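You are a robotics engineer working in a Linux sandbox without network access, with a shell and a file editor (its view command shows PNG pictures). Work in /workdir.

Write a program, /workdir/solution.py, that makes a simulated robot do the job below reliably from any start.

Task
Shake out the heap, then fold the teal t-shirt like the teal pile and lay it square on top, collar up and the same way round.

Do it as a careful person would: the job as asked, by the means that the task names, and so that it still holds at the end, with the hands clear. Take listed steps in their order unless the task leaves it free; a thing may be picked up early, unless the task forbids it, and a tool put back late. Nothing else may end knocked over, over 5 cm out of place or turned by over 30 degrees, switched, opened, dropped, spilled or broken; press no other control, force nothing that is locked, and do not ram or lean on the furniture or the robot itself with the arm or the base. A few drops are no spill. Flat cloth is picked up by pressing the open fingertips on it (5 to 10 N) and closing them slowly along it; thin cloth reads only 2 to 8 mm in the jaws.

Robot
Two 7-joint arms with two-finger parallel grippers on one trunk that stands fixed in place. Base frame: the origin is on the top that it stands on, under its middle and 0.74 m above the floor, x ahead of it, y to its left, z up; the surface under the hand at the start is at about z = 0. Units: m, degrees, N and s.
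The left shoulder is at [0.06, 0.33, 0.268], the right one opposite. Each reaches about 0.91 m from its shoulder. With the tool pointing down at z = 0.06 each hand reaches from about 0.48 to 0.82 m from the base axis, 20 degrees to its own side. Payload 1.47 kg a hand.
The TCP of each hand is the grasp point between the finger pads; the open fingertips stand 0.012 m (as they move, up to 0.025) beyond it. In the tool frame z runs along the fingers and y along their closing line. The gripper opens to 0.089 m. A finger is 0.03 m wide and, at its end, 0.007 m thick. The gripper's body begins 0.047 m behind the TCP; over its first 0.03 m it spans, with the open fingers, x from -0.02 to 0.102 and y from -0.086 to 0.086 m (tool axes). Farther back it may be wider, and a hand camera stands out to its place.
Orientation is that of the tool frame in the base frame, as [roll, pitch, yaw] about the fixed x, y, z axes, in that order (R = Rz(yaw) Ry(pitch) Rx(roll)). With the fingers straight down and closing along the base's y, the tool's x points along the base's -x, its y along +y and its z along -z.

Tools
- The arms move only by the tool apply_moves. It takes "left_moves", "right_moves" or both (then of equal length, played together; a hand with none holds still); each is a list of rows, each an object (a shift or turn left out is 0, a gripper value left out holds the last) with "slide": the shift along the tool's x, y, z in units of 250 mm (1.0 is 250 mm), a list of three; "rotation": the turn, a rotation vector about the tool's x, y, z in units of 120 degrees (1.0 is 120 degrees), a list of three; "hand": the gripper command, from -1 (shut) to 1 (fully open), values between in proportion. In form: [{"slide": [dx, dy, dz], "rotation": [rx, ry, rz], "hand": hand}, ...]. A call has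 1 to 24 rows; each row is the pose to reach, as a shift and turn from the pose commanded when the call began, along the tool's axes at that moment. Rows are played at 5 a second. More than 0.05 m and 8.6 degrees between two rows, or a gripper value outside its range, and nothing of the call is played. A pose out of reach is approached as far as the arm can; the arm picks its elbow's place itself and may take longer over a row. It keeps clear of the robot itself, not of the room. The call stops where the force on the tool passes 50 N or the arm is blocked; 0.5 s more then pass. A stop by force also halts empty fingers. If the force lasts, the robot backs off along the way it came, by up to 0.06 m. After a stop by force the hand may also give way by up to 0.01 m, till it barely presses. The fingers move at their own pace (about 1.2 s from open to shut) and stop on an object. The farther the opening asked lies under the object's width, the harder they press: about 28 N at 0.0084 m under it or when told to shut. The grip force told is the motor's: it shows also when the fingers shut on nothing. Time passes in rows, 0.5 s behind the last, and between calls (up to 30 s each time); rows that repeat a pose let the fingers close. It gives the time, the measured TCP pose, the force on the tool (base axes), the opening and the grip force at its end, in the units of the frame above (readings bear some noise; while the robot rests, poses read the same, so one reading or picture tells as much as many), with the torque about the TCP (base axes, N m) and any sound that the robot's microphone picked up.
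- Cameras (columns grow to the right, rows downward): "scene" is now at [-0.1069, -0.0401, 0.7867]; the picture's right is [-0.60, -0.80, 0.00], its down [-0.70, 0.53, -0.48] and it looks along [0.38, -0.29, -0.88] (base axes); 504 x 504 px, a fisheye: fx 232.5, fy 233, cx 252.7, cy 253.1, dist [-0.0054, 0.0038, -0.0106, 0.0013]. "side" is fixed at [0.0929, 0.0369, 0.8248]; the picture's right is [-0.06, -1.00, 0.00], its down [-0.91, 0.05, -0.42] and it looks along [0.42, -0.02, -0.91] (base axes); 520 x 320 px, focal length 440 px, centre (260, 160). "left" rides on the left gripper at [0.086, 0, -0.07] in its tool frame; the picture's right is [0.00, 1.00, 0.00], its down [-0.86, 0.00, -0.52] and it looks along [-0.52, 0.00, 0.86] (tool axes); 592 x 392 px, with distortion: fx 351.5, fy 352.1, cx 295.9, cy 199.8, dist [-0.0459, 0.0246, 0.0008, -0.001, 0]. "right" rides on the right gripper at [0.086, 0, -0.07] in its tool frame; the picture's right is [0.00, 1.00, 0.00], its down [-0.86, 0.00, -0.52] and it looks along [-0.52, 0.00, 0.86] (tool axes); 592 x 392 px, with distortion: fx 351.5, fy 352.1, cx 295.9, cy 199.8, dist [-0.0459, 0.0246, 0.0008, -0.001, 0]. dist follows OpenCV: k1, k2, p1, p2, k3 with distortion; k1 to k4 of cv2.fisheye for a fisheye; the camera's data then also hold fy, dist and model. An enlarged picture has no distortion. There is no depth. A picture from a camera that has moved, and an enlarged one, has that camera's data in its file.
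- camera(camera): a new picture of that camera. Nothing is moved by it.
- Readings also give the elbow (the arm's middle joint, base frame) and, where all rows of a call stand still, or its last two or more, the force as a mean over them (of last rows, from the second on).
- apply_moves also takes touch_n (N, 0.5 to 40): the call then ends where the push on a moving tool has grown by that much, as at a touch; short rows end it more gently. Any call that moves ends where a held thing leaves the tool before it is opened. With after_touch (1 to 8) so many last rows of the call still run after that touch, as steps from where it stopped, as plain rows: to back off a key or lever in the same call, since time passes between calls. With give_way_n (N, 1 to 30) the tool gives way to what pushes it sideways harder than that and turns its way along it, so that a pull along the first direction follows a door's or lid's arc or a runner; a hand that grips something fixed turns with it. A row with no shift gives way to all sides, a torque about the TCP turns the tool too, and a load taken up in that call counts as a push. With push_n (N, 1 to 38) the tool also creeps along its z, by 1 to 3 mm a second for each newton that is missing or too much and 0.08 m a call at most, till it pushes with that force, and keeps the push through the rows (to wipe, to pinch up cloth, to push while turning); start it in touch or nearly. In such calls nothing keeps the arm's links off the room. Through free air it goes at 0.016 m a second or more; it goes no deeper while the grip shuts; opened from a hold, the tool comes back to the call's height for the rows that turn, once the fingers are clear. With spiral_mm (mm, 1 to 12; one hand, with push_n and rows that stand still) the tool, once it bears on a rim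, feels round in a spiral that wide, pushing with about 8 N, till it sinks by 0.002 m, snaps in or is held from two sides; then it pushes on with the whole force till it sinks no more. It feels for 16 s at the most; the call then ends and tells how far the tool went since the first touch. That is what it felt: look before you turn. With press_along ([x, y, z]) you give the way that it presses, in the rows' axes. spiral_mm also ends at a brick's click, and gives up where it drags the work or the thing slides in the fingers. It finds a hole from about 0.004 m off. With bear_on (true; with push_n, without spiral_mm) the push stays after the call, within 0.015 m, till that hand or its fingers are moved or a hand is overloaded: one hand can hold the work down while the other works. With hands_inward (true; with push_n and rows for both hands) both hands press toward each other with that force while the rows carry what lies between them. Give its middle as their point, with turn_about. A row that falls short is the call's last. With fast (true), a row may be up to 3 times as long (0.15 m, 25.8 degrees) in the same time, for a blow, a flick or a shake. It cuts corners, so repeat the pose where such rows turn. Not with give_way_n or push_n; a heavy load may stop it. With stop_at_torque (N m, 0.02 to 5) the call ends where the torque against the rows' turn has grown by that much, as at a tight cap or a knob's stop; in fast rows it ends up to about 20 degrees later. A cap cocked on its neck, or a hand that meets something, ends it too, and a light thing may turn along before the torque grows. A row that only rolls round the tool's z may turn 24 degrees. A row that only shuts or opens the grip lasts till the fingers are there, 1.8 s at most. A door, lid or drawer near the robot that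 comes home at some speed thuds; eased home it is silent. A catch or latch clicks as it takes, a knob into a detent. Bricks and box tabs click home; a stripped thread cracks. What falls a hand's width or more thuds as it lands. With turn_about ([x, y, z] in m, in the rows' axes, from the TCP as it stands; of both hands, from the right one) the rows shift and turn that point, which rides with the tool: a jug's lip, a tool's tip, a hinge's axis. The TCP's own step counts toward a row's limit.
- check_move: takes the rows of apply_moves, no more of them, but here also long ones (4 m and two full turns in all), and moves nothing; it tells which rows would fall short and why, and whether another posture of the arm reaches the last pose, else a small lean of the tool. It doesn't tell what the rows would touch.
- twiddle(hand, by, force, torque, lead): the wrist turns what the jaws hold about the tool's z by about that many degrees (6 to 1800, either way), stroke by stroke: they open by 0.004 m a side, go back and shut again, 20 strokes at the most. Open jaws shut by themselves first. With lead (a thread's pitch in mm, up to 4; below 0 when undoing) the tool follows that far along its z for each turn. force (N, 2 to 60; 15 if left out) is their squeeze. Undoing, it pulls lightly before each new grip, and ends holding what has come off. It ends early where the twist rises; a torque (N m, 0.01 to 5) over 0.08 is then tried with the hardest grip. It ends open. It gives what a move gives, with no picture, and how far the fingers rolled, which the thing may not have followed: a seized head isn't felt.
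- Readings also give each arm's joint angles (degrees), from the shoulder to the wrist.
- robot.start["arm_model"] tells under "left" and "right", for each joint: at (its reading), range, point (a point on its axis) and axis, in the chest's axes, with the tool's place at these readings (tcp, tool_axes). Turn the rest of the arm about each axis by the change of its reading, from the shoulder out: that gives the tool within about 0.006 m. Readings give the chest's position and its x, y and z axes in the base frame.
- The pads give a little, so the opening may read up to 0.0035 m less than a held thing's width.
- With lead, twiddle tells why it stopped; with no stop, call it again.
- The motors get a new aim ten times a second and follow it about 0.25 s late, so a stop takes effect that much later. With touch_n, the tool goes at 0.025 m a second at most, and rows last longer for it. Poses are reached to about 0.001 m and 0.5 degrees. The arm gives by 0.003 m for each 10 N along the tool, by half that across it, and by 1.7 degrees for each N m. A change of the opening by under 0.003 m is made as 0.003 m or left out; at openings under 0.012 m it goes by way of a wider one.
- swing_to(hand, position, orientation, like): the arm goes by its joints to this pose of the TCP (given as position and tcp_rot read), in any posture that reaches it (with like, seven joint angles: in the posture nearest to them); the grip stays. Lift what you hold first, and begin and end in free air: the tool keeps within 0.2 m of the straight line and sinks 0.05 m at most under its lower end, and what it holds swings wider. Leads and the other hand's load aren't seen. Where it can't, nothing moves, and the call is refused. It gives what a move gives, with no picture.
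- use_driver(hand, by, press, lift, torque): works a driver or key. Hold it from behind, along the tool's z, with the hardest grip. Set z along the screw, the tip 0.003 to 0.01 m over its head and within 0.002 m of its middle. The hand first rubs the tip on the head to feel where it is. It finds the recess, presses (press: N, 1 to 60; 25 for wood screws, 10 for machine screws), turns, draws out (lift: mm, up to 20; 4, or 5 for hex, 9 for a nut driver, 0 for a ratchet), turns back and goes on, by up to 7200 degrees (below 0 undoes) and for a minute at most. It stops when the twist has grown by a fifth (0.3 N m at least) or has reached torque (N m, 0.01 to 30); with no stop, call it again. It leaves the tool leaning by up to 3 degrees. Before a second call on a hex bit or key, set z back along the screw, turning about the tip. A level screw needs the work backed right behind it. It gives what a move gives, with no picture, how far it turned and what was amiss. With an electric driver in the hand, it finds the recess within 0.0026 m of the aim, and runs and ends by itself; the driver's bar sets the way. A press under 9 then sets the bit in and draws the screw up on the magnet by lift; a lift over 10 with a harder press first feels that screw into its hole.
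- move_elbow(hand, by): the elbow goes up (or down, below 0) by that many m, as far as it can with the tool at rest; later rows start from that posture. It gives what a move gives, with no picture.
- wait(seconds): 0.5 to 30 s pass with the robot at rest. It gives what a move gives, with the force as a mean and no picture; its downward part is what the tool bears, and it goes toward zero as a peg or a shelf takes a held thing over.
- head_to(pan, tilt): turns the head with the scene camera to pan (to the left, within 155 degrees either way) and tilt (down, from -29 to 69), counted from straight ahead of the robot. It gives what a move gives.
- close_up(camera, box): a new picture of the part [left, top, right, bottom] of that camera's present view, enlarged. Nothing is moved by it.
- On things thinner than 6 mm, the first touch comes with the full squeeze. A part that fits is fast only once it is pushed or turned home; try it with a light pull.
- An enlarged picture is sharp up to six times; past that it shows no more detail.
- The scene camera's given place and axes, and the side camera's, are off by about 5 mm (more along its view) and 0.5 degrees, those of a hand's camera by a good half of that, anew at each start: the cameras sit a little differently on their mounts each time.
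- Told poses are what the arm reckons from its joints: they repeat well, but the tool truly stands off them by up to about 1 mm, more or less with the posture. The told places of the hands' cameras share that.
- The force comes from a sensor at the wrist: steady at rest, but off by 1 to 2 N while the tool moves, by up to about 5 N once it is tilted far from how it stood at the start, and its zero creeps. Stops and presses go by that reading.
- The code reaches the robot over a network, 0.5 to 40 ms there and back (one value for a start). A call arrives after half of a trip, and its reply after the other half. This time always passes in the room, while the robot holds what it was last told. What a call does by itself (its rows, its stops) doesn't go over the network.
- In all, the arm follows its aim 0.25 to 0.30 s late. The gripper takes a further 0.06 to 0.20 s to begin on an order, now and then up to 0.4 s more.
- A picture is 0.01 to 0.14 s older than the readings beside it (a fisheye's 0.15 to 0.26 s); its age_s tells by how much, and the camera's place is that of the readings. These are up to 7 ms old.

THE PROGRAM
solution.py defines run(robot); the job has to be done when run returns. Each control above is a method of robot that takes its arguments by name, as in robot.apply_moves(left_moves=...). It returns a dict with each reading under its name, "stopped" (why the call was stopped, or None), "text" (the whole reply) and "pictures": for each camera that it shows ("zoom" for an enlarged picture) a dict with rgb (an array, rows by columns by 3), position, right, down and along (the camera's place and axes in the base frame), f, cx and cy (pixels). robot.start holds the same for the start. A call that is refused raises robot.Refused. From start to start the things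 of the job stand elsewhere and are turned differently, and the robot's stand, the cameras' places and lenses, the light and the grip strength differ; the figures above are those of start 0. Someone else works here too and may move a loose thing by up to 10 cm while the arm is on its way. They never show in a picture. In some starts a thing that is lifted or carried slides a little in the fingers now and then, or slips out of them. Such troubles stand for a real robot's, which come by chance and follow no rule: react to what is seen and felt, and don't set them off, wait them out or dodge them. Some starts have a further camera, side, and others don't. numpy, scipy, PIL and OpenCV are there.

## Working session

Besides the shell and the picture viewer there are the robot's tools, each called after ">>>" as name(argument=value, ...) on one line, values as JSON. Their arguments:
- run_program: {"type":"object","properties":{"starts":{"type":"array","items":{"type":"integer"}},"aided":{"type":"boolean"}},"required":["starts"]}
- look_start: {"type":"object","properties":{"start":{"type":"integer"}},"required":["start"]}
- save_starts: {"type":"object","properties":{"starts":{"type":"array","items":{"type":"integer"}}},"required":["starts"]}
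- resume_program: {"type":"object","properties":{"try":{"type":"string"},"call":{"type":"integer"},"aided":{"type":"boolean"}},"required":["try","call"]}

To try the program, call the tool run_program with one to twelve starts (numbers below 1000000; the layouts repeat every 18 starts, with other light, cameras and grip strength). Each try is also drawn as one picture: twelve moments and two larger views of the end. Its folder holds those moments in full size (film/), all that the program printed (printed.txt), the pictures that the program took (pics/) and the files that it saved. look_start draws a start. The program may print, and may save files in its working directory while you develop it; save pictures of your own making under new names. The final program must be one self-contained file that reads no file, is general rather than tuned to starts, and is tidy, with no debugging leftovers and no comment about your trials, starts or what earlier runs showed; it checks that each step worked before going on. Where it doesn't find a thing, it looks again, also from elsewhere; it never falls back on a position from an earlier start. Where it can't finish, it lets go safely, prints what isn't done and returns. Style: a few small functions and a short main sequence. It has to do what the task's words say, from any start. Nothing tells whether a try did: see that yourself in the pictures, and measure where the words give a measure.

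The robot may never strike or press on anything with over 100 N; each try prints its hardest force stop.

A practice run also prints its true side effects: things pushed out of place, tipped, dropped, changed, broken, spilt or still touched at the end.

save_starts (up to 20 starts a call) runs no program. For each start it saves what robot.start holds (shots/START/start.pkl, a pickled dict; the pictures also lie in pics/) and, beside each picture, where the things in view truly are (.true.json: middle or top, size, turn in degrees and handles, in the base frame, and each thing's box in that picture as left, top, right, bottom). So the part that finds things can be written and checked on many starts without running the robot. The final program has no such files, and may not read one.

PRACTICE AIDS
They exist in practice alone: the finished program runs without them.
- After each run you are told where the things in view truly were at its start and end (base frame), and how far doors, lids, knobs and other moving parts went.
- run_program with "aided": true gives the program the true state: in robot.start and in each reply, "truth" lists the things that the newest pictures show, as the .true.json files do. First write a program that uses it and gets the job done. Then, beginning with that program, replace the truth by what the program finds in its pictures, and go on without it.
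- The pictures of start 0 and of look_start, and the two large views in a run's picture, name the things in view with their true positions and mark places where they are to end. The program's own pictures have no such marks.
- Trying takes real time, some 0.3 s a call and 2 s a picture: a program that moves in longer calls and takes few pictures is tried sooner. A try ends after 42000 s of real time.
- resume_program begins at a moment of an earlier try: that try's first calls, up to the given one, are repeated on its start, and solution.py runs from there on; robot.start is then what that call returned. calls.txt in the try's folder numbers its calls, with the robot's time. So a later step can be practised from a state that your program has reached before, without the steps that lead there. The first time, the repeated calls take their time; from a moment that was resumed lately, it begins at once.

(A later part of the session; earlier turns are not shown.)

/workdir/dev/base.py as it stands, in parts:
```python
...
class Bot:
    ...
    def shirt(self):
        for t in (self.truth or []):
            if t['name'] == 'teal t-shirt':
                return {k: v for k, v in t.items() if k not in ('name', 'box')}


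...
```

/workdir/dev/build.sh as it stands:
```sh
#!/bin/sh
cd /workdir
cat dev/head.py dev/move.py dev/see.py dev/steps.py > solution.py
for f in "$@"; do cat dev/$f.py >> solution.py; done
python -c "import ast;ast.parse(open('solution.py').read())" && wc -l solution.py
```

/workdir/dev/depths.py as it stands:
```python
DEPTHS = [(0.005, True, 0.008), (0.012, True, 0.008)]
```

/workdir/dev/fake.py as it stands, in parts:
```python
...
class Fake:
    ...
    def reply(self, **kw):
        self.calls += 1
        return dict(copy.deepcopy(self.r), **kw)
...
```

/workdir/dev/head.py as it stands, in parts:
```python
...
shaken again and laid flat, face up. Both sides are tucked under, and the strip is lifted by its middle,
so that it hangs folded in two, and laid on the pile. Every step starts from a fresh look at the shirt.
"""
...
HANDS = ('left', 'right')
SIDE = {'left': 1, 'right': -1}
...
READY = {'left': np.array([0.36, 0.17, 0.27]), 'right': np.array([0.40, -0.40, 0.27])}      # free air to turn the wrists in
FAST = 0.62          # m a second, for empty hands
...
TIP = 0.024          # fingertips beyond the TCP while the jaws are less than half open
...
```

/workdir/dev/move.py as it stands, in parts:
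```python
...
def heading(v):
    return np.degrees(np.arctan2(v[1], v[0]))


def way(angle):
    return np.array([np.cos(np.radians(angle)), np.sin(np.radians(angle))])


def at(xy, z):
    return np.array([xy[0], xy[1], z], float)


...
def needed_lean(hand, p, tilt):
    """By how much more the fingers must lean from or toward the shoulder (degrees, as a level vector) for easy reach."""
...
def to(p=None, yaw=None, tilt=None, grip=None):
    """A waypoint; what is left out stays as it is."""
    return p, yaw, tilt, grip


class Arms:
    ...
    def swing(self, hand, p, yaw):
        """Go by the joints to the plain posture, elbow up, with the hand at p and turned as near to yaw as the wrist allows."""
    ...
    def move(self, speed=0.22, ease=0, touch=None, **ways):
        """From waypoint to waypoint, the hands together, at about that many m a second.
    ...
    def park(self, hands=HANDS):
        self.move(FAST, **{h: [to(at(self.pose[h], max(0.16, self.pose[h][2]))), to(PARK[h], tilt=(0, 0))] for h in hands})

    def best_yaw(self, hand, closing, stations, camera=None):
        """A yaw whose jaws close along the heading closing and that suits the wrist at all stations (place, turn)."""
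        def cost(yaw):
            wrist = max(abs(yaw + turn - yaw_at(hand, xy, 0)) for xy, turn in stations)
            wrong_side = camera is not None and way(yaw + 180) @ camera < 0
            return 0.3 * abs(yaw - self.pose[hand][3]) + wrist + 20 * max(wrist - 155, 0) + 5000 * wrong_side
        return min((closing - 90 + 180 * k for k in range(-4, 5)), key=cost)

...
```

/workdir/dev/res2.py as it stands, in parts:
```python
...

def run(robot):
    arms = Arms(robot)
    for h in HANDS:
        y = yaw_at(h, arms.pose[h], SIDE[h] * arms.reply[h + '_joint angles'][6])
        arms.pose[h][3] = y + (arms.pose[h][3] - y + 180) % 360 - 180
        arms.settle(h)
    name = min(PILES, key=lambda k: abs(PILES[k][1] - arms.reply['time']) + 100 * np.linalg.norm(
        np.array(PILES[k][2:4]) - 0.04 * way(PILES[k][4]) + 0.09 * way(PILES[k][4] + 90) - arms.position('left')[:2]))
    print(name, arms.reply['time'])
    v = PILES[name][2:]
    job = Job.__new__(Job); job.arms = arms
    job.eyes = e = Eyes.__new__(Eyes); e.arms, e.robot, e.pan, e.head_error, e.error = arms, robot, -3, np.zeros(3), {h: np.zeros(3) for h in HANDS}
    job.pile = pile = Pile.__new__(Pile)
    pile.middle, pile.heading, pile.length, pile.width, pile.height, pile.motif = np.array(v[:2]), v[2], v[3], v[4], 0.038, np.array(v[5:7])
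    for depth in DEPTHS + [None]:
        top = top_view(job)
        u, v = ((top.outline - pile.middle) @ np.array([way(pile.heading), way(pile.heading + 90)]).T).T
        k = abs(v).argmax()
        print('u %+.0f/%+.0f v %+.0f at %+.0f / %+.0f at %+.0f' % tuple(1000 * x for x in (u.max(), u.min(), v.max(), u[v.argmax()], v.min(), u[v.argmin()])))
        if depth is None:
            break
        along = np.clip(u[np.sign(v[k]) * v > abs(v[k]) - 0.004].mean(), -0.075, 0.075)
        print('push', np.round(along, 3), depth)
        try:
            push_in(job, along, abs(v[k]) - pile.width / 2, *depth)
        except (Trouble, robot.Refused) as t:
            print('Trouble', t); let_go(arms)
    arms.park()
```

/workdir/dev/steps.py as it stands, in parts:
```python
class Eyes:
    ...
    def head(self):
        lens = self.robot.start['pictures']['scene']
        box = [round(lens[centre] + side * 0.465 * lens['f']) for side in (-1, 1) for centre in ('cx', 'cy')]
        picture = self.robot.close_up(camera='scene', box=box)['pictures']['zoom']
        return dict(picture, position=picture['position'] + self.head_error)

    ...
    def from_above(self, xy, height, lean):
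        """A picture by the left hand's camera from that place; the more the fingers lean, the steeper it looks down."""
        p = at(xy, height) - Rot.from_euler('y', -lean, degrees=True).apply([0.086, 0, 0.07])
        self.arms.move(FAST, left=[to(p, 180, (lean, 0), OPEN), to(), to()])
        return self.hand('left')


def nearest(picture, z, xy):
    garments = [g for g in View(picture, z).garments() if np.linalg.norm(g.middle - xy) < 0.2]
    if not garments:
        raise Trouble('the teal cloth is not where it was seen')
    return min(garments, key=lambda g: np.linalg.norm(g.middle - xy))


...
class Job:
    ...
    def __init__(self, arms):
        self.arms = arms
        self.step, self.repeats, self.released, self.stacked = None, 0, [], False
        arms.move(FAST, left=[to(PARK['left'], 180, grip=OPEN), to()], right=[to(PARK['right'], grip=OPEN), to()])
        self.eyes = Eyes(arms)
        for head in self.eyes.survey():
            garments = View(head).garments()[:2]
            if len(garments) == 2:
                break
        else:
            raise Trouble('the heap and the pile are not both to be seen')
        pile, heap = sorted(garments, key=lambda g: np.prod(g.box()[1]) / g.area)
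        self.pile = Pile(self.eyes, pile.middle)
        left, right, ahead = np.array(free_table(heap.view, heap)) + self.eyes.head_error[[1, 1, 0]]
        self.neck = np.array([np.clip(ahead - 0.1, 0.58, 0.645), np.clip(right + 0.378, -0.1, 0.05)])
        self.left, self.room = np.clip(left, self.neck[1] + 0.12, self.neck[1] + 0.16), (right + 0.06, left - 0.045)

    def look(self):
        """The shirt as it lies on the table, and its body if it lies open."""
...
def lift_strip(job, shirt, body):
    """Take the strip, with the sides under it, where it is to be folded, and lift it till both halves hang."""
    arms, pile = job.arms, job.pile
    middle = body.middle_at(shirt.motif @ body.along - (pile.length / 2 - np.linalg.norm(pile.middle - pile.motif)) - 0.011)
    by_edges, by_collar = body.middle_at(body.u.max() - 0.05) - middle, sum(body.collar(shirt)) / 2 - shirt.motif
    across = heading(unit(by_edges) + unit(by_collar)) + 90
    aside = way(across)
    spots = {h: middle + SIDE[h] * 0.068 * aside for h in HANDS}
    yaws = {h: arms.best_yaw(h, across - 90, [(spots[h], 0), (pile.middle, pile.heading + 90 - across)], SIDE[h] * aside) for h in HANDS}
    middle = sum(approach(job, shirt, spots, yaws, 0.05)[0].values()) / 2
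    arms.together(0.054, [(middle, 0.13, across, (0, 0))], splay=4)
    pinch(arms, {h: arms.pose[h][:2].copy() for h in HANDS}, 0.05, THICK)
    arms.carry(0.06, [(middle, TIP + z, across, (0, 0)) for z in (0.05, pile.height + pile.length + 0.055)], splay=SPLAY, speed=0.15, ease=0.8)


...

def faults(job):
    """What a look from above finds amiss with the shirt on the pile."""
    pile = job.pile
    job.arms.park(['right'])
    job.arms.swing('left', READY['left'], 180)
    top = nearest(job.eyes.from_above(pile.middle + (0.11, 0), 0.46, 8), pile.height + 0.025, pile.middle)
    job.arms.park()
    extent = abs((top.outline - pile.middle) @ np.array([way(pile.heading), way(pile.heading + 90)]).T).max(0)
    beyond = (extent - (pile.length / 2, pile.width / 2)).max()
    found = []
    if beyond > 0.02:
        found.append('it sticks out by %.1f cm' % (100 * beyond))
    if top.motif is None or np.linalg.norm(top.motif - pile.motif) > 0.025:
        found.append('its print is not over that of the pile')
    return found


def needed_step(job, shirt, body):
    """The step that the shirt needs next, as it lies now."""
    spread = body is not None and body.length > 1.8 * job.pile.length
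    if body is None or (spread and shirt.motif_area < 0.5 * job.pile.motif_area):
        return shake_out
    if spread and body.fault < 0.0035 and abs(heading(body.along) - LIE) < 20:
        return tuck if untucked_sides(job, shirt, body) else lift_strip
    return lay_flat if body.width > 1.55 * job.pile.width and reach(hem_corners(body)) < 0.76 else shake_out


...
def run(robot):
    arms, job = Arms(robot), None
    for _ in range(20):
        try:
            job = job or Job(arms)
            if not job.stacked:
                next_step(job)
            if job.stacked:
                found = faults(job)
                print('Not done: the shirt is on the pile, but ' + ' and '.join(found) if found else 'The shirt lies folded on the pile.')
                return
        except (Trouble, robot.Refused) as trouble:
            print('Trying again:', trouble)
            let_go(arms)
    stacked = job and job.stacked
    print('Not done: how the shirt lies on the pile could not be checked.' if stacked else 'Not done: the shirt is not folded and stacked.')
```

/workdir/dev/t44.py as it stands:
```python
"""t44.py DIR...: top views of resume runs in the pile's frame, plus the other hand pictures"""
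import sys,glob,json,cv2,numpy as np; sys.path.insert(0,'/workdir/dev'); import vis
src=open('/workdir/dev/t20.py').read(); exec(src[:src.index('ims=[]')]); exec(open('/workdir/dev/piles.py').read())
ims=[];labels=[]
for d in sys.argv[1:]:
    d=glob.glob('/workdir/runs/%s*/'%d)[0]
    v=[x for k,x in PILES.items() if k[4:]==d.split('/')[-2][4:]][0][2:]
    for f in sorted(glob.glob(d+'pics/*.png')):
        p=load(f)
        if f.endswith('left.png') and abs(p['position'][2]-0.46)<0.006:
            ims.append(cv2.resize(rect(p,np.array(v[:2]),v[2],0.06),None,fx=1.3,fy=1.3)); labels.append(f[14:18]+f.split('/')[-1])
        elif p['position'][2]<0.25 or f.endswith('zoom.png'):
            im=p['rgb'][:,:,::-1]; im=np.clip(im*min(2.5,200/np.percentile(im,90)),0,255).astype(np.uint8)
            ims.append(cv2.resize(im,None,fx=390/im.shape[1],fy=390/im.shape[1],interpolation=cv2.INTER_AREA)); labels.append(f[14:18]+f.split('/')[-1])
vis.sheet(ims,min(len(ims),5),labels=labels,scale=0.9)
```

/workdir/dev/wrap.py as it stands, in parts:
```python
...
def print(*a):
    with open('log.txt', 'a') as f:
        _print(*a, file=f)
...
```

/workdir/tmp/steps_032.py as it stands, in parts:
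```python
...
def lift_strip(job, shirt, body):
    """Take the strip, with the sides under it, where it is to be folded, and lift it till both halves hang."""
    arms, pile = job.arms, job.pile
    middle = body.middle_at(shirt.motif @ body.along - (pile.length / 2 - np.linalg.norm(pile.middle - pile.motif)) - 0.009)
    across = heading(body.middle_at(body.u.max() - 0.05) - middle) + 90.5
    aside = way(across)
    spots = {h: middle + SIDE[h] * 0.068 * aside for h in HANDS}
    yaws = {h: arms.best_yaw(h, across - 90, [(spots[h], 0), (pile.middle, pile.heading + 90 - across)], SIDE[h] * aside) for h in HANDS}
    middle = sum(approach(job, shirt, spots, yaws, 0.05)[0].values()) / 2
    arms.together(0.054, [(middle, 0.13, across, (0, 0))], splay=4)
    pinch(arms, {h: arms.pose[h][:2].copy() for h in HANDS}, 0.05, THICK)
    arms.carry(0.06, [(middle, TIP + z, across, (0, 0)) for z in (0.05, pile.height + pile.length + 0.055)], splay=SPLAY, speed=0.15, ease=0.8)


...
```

```bash
cd /workdir && python - <<'EOF'
s=open('dev/steps.py').read()
a=s.index('def faults(job):'); b=s.index('def needed_step(')
new='''def look_down(job):
    """The shirt on the pile, seen from above."""
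    job.arms.park(['right'])
    job.arms.swing('left', READY['left'], 180)
    top = nearest(job.eyes.from_above(job.pile.middle + (0.11, 0), 0.46, 8), job.pile.height + 0.015, job.pile.middle)
    job.arms.park()
    return top


def push_in(job, hand, along, beyond):
    """With the flat of the shut fingers, scoop up and push in the cloth that goes beyond that hand's side of the pile."""
    arms, pile = job.arms, job.pile
    out = SIDE[hand] * way(pile.heading + 90)
    edge = at(pile.middle + along * way(pile.heading) + (pile.width / 2 + 0.007) * out, TIP + pile.height)
    yaw, lean = arms.best_yaw(hand, heading(out), [(edge, 0)]), -10 * out + needed_lean(hand, edge, -10 * out)

    def beside(*path):
        return {hand: [to(edge + at(v * out - TIP * np.radians(lean), z), yaw, lean, 0) for v, z in path]}

    arms.swing(hand, READY[hand], yaw)
    arms.move(FAST, **beside(*[(beyond + 0.01, z) for z in (0.2, 0.04, 0.04)]))
    arms.move(touch=4, **beside((beyond + 0.01, -0.008)))
    scoop = [] if arms.reply['stopped'] else [(0.012, -0.008)]
    arms.move(0.08, **beside(*scoop, (0.007, 0.008), (-0.01, 0.008), (-0.01, 0.008), (0.025, 0.012), (0.03, 0.05)))
    arms.move(**beside((0.03, 0.16)))


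def square_up(job):
    """Push in the sides of the shirt where they stick out; tells what is then still amiss with it."""
    pile = job.pile
    while True:
        top = look_down(job)
        if top.motif is None or np.linalg.norm(top.motif - pile.motif) > 0.025:
            return 'its print is not over that of the pile'
        u, v = ((top.outline - pile.middle) @ way(pile.heading + turn) for turn in (0, 90))
        hand = max(HANDS, key=lambda h: (SIDE[h] * v).max())
        beyond = SIDE[hand] * v - pile.width / 2
        if job.pushes == 4 or not 0.011 < beyond.max() < 0.045:
            break
        job.pushes += 1
        push_in(job, hand, np.clip(u[beyond > beyond.max() - 0.003].mean(), 0.02, 0.08), beyond.max())
    if beyond.max() > 0.015:
        return 'its %s side sticks out by %.1f cm' % (hand, 100 * beyond.max())
    return 'an end of it is off that of the pile' if max(abs(end - pile.length / 2) for end in (u.max(), -u.min())) > 0.025 else None


'''
s=s[:a]+new+s[b:]
s=s.replace("self.step, self.repeats, self.released, self.stacked = None, 0, [], False","self.step, self.repeats, self.released, self.stacked, self.pushes = None, 0, [], False, 0")
s=s.replace("""                found = faults(job)
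                print('Not done: the shirt is on the pile, but ' + ' and '.join(found) if found else 'The shirt lies folded on the pile.')""","""                fault = square_up(job)
                print('Not done: the shirt is on the pile, but %s.' % fault if fault else 'The shirt lies folded on the pile.')""")
s=s.replace("np.linalg.norm(pile.middle - pile.motif)) - 0.011)","np.linalg.norm(pile.middle - pile.motif)) - 0.009)")
open('dev/steps.py','w').write(s)
h=open('dev/head.py').read()
h=h.replace("so that it hangs folded in two, and laid on the pile. Every step starts from a fresh look at the shirt.","so that it hangs folded in two, laid on the pile and pushed square. Every step starts from a fresh look.")
open('dev/head.py','w').write(h)
r=open('dev/res2.py').read()
r=r[r.index('def run(robot):'):r.index('    for depth in DEPTHS')]
open('dev/res3.py','w').write('''

_look_down, _push_in = look_down, push_in
def look_down(job):
    top = _look_down(job); pile = job.pile
    u, v = ((top.outline - pile.middle) @ way(pile.heading + turn) for turn in (0, 90))
    print('t %.0f u %+.0f/%+.0f v %+.0f at %+.0f / %+.0f at %+.0f' % (job.arms.reply['time'], *[1000 * x for x in (u.max(), u.min(), v.max(), u[v.argmax()], v.min(), u[v.argmin()])]))
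    return top
def push_in(job, *a):
    print('push', a[0], np.round(a[1:], 3)); _push_in(job, *a)

'''+r+'''    job.pushes = 0
    print(square_up(job))
''')
EOF
diff dev/steps.py tmp/steps_039.py | grep -c . ; dev/build.sh piles res3
```

```text
73
863 solution.py
```

>>> resume_program(try="039_start600015", call=94)

```text
start 600015: the program ran to its end; ended at 239 s after 45 calls; force stops 0; side effects: none; picture: runs/044_start600015/film.png
truly, at the start (base frame, m): teal t-shirt middle [0.459, -0.073, 0.032], its own corners (two of the hem, then the upper outer ends) [[0.455, 0.006, 0.001], [0.464, -0.066, 0.001], [0.361, -0.123, 0.001], [0.536, -0.018, 0.001]], the middle of its top edge [0.437, -0.157, 0.005], 20% lying open; folded teal t-shirt middle [0.306, 0.182, 0.031], turned -103.0 degrees; folded teal t-shirt middle [0.304, 0.184, 0.01], turned -105.0 degrees; laundry tray middle [0.61, 0.212, 0.03], turned -91.0 degrees; storm peg middle [0.36, 0.37, 0.008], turned -82.0 degrees; storm peg middle [0.42, 0.37, 0.008], turned -100.0 degrees; peg tin middle [0.25, 0.37, 0.02], turned -90.0 degrees
truly, at the end (base frame, m): teal t-shirt middle [0.3, 0.184, 0.054], its own corners (two of the hem, then the upper outer ends) [[0.407, 0.243, 0.056], [0.384, 0.124, 0.051], [0.356, 0.154, 0.049], [0.357, 0.181, 0.047]], the middle of its top edge [0.405, 0.149, 0.043], 29% lying open; folded orange shorts middle [0.329, -0.624, 0.024], turned -89.0 degrees; storm peg middle [0.36, 0.37, 0.008], turned -82.0 degrees; folded orange shorts middle [0.309, -0.627, 0.008], turned -91.0 degrees; peg tin middle [0.25, 0.37, 0.02], turned -90.0 degrees; storm peg middle [0.42, 0.37, 0.008], turned -100.0 degrees; folded teal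 t-shirt middle [0.305, 0.18, 0.031], turned -104.0 degrees; folded teal t-shirt middle [0.303, 0.182, 0.01], turned -107.0 degrees; orange shorts middle [0.613, -0.6, 0.038], its own corners (two of the hem, then the upper outer ends) [[0.568, -0.589, 0.005], [0.577, -0.719, 0.005], [0.681, -0.718, 0.01], [0.707, -0.57, 0.006]], the middle of its top edge [0.634, -0.675, 0.005], 18% lying open; laundry tray middle [0.62, -0.62, 0.03], turned -90.0 degrees
039_start600015 162.9
t 169 u +118/-118 v +106 at +41 / -108 at +86
push right [0.074 0.018]
t 187 u +118/-118 v +106 at +41 / -104 at +93
push left [0.039 0.016]
t 203 u +117/-117 v +98 at +73 / -108 at +84
push right [0.067 0.019]
t 220 u +117/-117 v +98 at +73 / -106 at +84
push right [0.064 0.017]
t 239 u +119/-117 v +98 at +73 / -105 at +81
its right side sticks out by 1.5 cm
```

```bash
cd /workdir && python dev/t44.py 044
```

```text
(no output)
```

View /workdir/tmp/v.png

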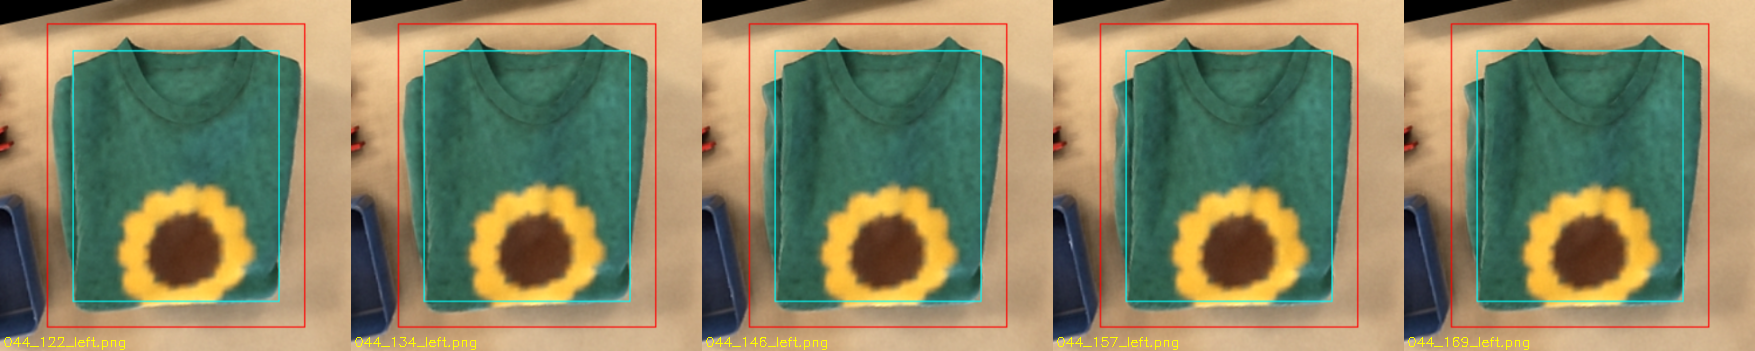

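```bash
cd /workdir && cp dev/steps.py tmp/steps_044.py && python - <<'EOF'
s=open('dev/steps.py').read()
a=s.index('def push_in(job'); b=s.index('def needed_step(')
new='''def overhang(pile, top, hand):
    """How far the shirt goes beyond the pile on that hand's side, and where along the pile."""
    u, v = ((top.outline - pile.middle) @ way(pile.heading + turn) for turn in (0, 90 * SIDE[hand]))
    return v.max() - pile.width / 2, u[v > v.max() - 0.003].mean()


def push_in(job, overhangs):
    """With the flat of the shut fingers, scoop up and push in the cloth that goes beyond the sides of the pile."""
    arms, pile, stands = job.arms, job.pile, {}
    for h, (_, along) in overhangs.items():
        out = SIDE[h] * way(pile.heading + 90)
        edge = at(pile.middle + np.clip(along, 0.02, 0.085) * way(pile.heading) + (pile.width / 2 + 0.007) * out, TIP + pile.height)
        yaw, lean = arms.best_yaw(h, heading(out), [(edge, 0)]), -12 * out + needed_lean(h, edge, -12 * out)
        stands[h] = edge - at(TIP * np.radians(lean), 0), out, yaw, lean
        arms.swing(h, READY[h], yaw)

    def beside(*path):
        return {h: [to(edge + at(v * out, z), yaw, lean, 0) for v, z in path] for h, (edge, out, yaw, lean) in stands.items()}

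    clear = max(overhangs.values())[0] + 0.01
    arms.move(FAST, **beside((clear, 0.2), (clear, 0.04), (clear, 0.04)))
    arms.move(touch=4, **beside((clear, -0.008)))
    scoop = [] if arms.reply['stopped'] else [(0.014, -0.008)]
    depth = 0.006 * (job.pushes + 1)
    arms.move(0.08, **beside(*scoop, (0.009, 0.009), (-depth, 0.009), (-depth, 0.009), (0.025, 0.012), (0.03, 0.05)))
    arms.move(**beside((0.03, 0.16)))


def square_up(job):
    """Push in the sides of the shirt where they stick out; tells what is then still amiss with it."""
    pile = job.pile
    while True:
        top = look_down(job)
        if top.motif is None or np.linalg.norm(top.motif - pile.motif) > 0.025:
            return 'its print is not over that of the pile'
        overhangs = {h: overhang(pile, top, h) for h in HANDS}
        most = max(overhangs.values())[0]
        if job.pushes == 3 or not 0.012 < most < 0.045:
            break
        job.pushes += 1
        push_in(job, {h: overhangs[h] for h in HANDS if overhangs[h][0] > 0.008})
    if most > 0.015:
        return 'a side sticks out by %.1f cm' % (100 * most)
    ends = (top.outline - pile.middle) @ way(pile.heading)
    return 'an end is off that of the pile' if abs(np.abs([ends.min(), ends.max()]) - pile.length / 2).max() > 0.025 else None


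'''
s=s[:a]+new+s[b:]
open('dev/steps.py','w').write(s)
r=open('dev/res3.py').read()
r=r.replace("print('push', a[0], np.round(a[1:], 3))","print('push', {h: np.round(o, 3).tolist() for h, o in a[0].items()})")
open('dev/res3.py','w').write(r)
EOF
dev/build.sh piles res3
```

```text
873 solution.py
```

>>> resume_program(try="039_start600015", call=94)

```text
start 600015: the program ran to its end; ended at 209 s after 27 calls; force stops 0; side effects: none; picture: runs/045_start600015/film.png
truly, at the start (base frame, m): teal t-shirt middle [0.459, -0.073, 0.032], its own corners (two of the hem, then the upper outer ends) [[0.455, 0.006, 0.001], [0.464, -0.066, 0.001], [0.361, -0.123, 0.001], [0.536, -0.018, 0.001]], the middle of its top edge [0.437, -0.157, 0.005], 20% lying open; folded teal t-shirt middle [0.306, 0.182, 0.031], turned -103.0 degrees; folded teal t-shirt middle [0.304, 0.184, 0.01], turned -105.0 degrees; laundry tray middle [0.61, 0.212, 0.03], turned -91.0 degrees; storm peg middle [0.36, 0.37, 0.008], turned -82.0 degrees; storm peg middle [0.42, 0.37, 0.008], turned -100.0 degrees; peg tin middle [0.25, 0.37, 0.02], turned -90.0 degrees
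truly, at the end (base frame, m): teal t-shirt middle [0.301, 0.184, 0.054], its own corners (two of the hem, then the upper outer ends) [[0.405, 0.236, 0.06], [0.386, 0.131, 0.052], [0.357, 0.158, 0.048], [0.357, 0.183, 0.047]], the middle of its top edge [0.403, 0.152, 0.043], 28% lying open; folded orange shorts middle [0.329, -0.624, 0.024], turned -89.0 degrees; storm peg middle [0.36, 0.37, 0.008], turned -82.0 degrees; folded orange shorts middle [0.309, -0.627, 0.008], turned -91.0 degrees; peg tin middle [0.25, 0.37, 0.02], turned -90.0 degrees; storm peg middle [0.42, 0.37, 0.008], turned -100.0 degrees; folded teal t-shirt middle [0.306, 0.182, 0.031], turned -103.0 degrees; folded teal t-shirt middle [0.304, 0.184, 0.01], turned -105.0 degrees; orange shorts middle [0.613, -0.6, 0.038], its own corners (two of the hem, then the upper outer ends) [[0.568, -0.589, 0.005], [0.577, -0.719, 0.005], [0.681, -0.718, 0.01], [0.707, -0.57, 0.006]], the middle of its top edge [0.634, -0.675, 0.005], 18% lying open; laundry tray middle [0.62, -0.62, 0.03], turned -90.0 degrees
039_start600015 162.9
t 169 u +116/-118 v +106 at +41 / -107 at +78
push {'left': [0.016, 0.041], 'right': [0.018, 0.072]}
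t 189 u +118/-118 v +100 at +44 / -104 at +85
push {'left': [0.011, 0.016], 'right': [0.015, 0.069]}
t 209 u +119/-116 v +99 at +65 / -99 at +70
None
```

```bash
cd /workdir && python dev/t44.py 045
```

```text
(no output)
```

View /workdir/tmp/v.png

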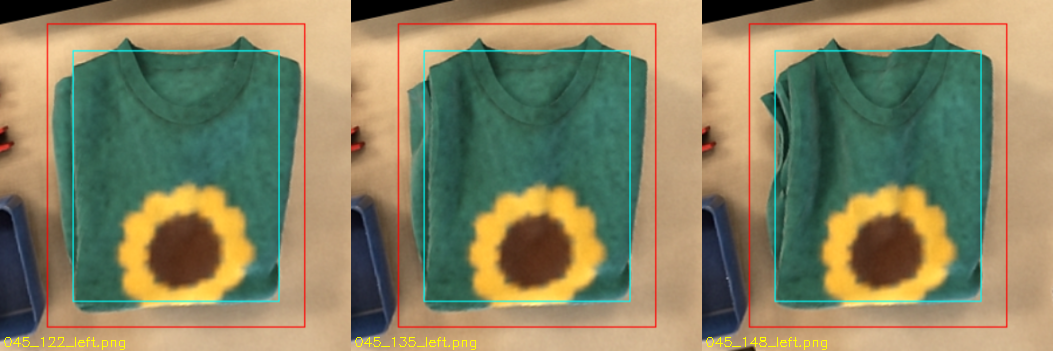

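```bash
cd /workdir && python - <<'EOF'
s=open('dev/steps.py').read()
s=s.replace("""    depth = 0.006 * (job.pushes + 1)
    arms.move(0.08, **beside(*scoop, (0.009, 0.009), (-depth, 0.009), (-depth, 0.009), (0.025, 0.012), (0.03, 0.05)))
""","""    arms.move(0.08, **beside(*scoop, (0.009, 0.009), (-0.01, 0.009), (-0.01, 0.009), (0.025, 0.012), (0.03, 0.05)))
""")
s=s.replace("""    def beside(*path):
        return {h:""","""    def beside(*path):
        \"\"\"Waypoints from pairs: how far outside the pile's side, and how far above its top.\"\"\"
        return {h:""")
s=s.replace("not 0.012 < most < 0.045","not 0.013 < most < 0.045").replace("overhangs[h][0] > 0.008","overhangs[h][0] > 0.01")
s=s.replace("""    ends = (top.outline - pile.middle) @ way(pile.heading)
    return 'an end is off that of the pile' if abs(np.abs([ends.min(), ends.max()]) - pile.length / 2).max() > 0.025 else None
""","""    u = (top.outline - pile.middle) @ way(pile.heading)
    return 'an end is off that of the pile' if max(abs(end - pile.length / 2) for end in (u.max(), -u.min())) > 0.025 else None
""")
open('dev/steps.py','w').write(s)
EOF
dev/build.sh && cp solution.py tmp/solution_046.py && diff tmp/solution_039.py solution.py; python -m pyflakes solution.py 2>&1 | head
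```

```text
845 solution.py
5c5
< so that it hangs folded in two, and laid on the pile. Every step starts from a fresh look at the shirt.
---
> so that it hangs folded in two, laid on the pile and pushed square. Every step starts from a fresh look.
530c530
<         self.step, self.repeats, self.released, self.stacked = None, 0, [], False
---
>         self.step, self.repeats, self.released, self.stacked, self.pushes = None, 0, [], False, 0
699c699
<     middle = body.middle_at(shirt.motif @ body.along - (pile.length / 2 - np.linalg.norm(pile.middle - pile.motif)) - 0.011)
---
>     middle = body.middle_at(shirt.motif @ body.along - (pile.length / 2 - np.linalg.norm(pile.middle - pile.motif)) - 0.009)
737,739c737,738
< def faults(job):
<     """What a look from above finds amiss with the shirt on the pile."""
<     pile = job.pile
---
> def look_down(job):
>     """The shirt on the pile, seen from above."""
742c741
<     top = nearest(job.eyes.from_above(pile.middle + (0.11, 0), 0.46, 8), pile.height + 0.025, pile.middle)
---
>     top = nearest(job.eyes.from_above(job.pile.middle + (0.11, 0), 0.46, 8), job.pile.height + 0.015, job.pile.middle)
744,751c743,790
<     extent = abs((top.outline - pile.middle) @ np.array([way(pile.heading), way(pile.heading + 90)]).T).max(0)
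<     beyond = (extent - (pile.length / 2, pile.width / 2)).max()
<     found = []
<     if beyond > 0.02:
<         found.append('it sticks out by %.1f cm' % (100 * beyond))
<     if top.motif is None or np.linalg.norm(top.motif - pile.motif) > 0.025:
<         found.append('its print is not over that of the pile')
<     return found
---
>     return top
> 
> 
> def overhang(pile, top, hand):
>     """How far the shirt goes beyond the pile on that hand's side, and where along the pile."""
>     u, v = ((top.outline - pile.middle) @ way(pile.heading + turn) for turn in (0, 90 * SIDE[hand]))
>     return v.max() - pile.width / 2, u[v > v.max() - 0.003].mean()
> 
> 
> def push_in(job, overhangs):
>     """With the flat of the shut fingers, scoop up and push in the cloth that goes beyond the sides of the pile."""
>     arms, pile, stands = job.arms, job.pile, {}
>     for h, (_, along) in overhangs.items():
>         out = SIDE[h] * way(pile.heading + 90)
>         edge = at(pile.middle + np.clip(along, 0.02, 0.085) * way(pile.heading) + (pile.width / 2 + 0.007) * out, TIP + pile.height)
>         yaw, lean = arms.best_yaw(h, heading(out), [(edge, 0)]), -12 * out + needed_lean(h, edge, -12 * out)
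>         stands[h] = edge - at(TIP * np.radians(lean), 0), out, yaw, lean
>         arms.swing(h, READY[h], yaw)
> 
>     def beside(*path):
>         """Waypoints from pairs: how far outside the pile's side, and how far above its top."""
>         return {h: [to(edge + at(v * out, z), yaw, lean, 0) for v, z in path] for h, (edge, out, yaw, lean) in stands.items()}
> 
>     clear = max(overhangs.values())[0] + 0.01
>     arms.move(FAST, **beside((clear, 0.2), (clear, 0.04), (clear, 0.04)))
>     arms.move(touch=4, **beside((clear, -0.008)))
>     scoop = [] if arms.reply['stopped'] else [(0.014, -0.008)]
>     arms.move(0.08, **beside(*scoop, (0.009, 0.009), (-0.01, 0.009), (-0.01, 0.009), (0.025, 0.012), (0.03, 0.05)))
>     arms.move(**beside((0.03, 0.16)))
> 
> 
> def square_up(job):
>     """Push in the sides of the shirt where they stick out; tells what is then still amiss with it."""
>     pile = job.pile
>     while True:
>         top = look_down(job)
>         if top.motif is None or np.linalg.norm(top.motif - pile.motif) > 0.025:
>             return 'its print is not over that of the pile'
>         overhangs = {h: overhang(pile, top, h) for h in HANDS}
>         most = max(overhangs.values())[0]
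>         if job.pushes == 3 or not 0.013 < most < 0.045:
>             break
>         job.pushes += 1
>         push_in(job, {h: overhangs[h] for h in HANDS if overhangs[h][0] > 0.01})
>     if most > 0.015:
>         return 'a side sticks out by %.1f cm' % (100 * most)
>     u = (top.outline - pile.middle) @ way(pile.heading)
>     return 'an end is off that of the pile' if max(abs(end - pile.length / 2) for end in (u.max(), -u.min())) > 0.025 else None
799,800c838,839
<                 found = faults(job)
<                 print('Not done: the shirt is on the pile, but ' + ' and '.join(found) if found else 'The shirt lies folded on the pile.')
---
>                 fault = square_up(job)
>                 print('Not done: the shirt is on the pile, but %s.' % fault if fault else 'The shirt lies folded on the pile.')
python3.13: No module named pyflakes
```

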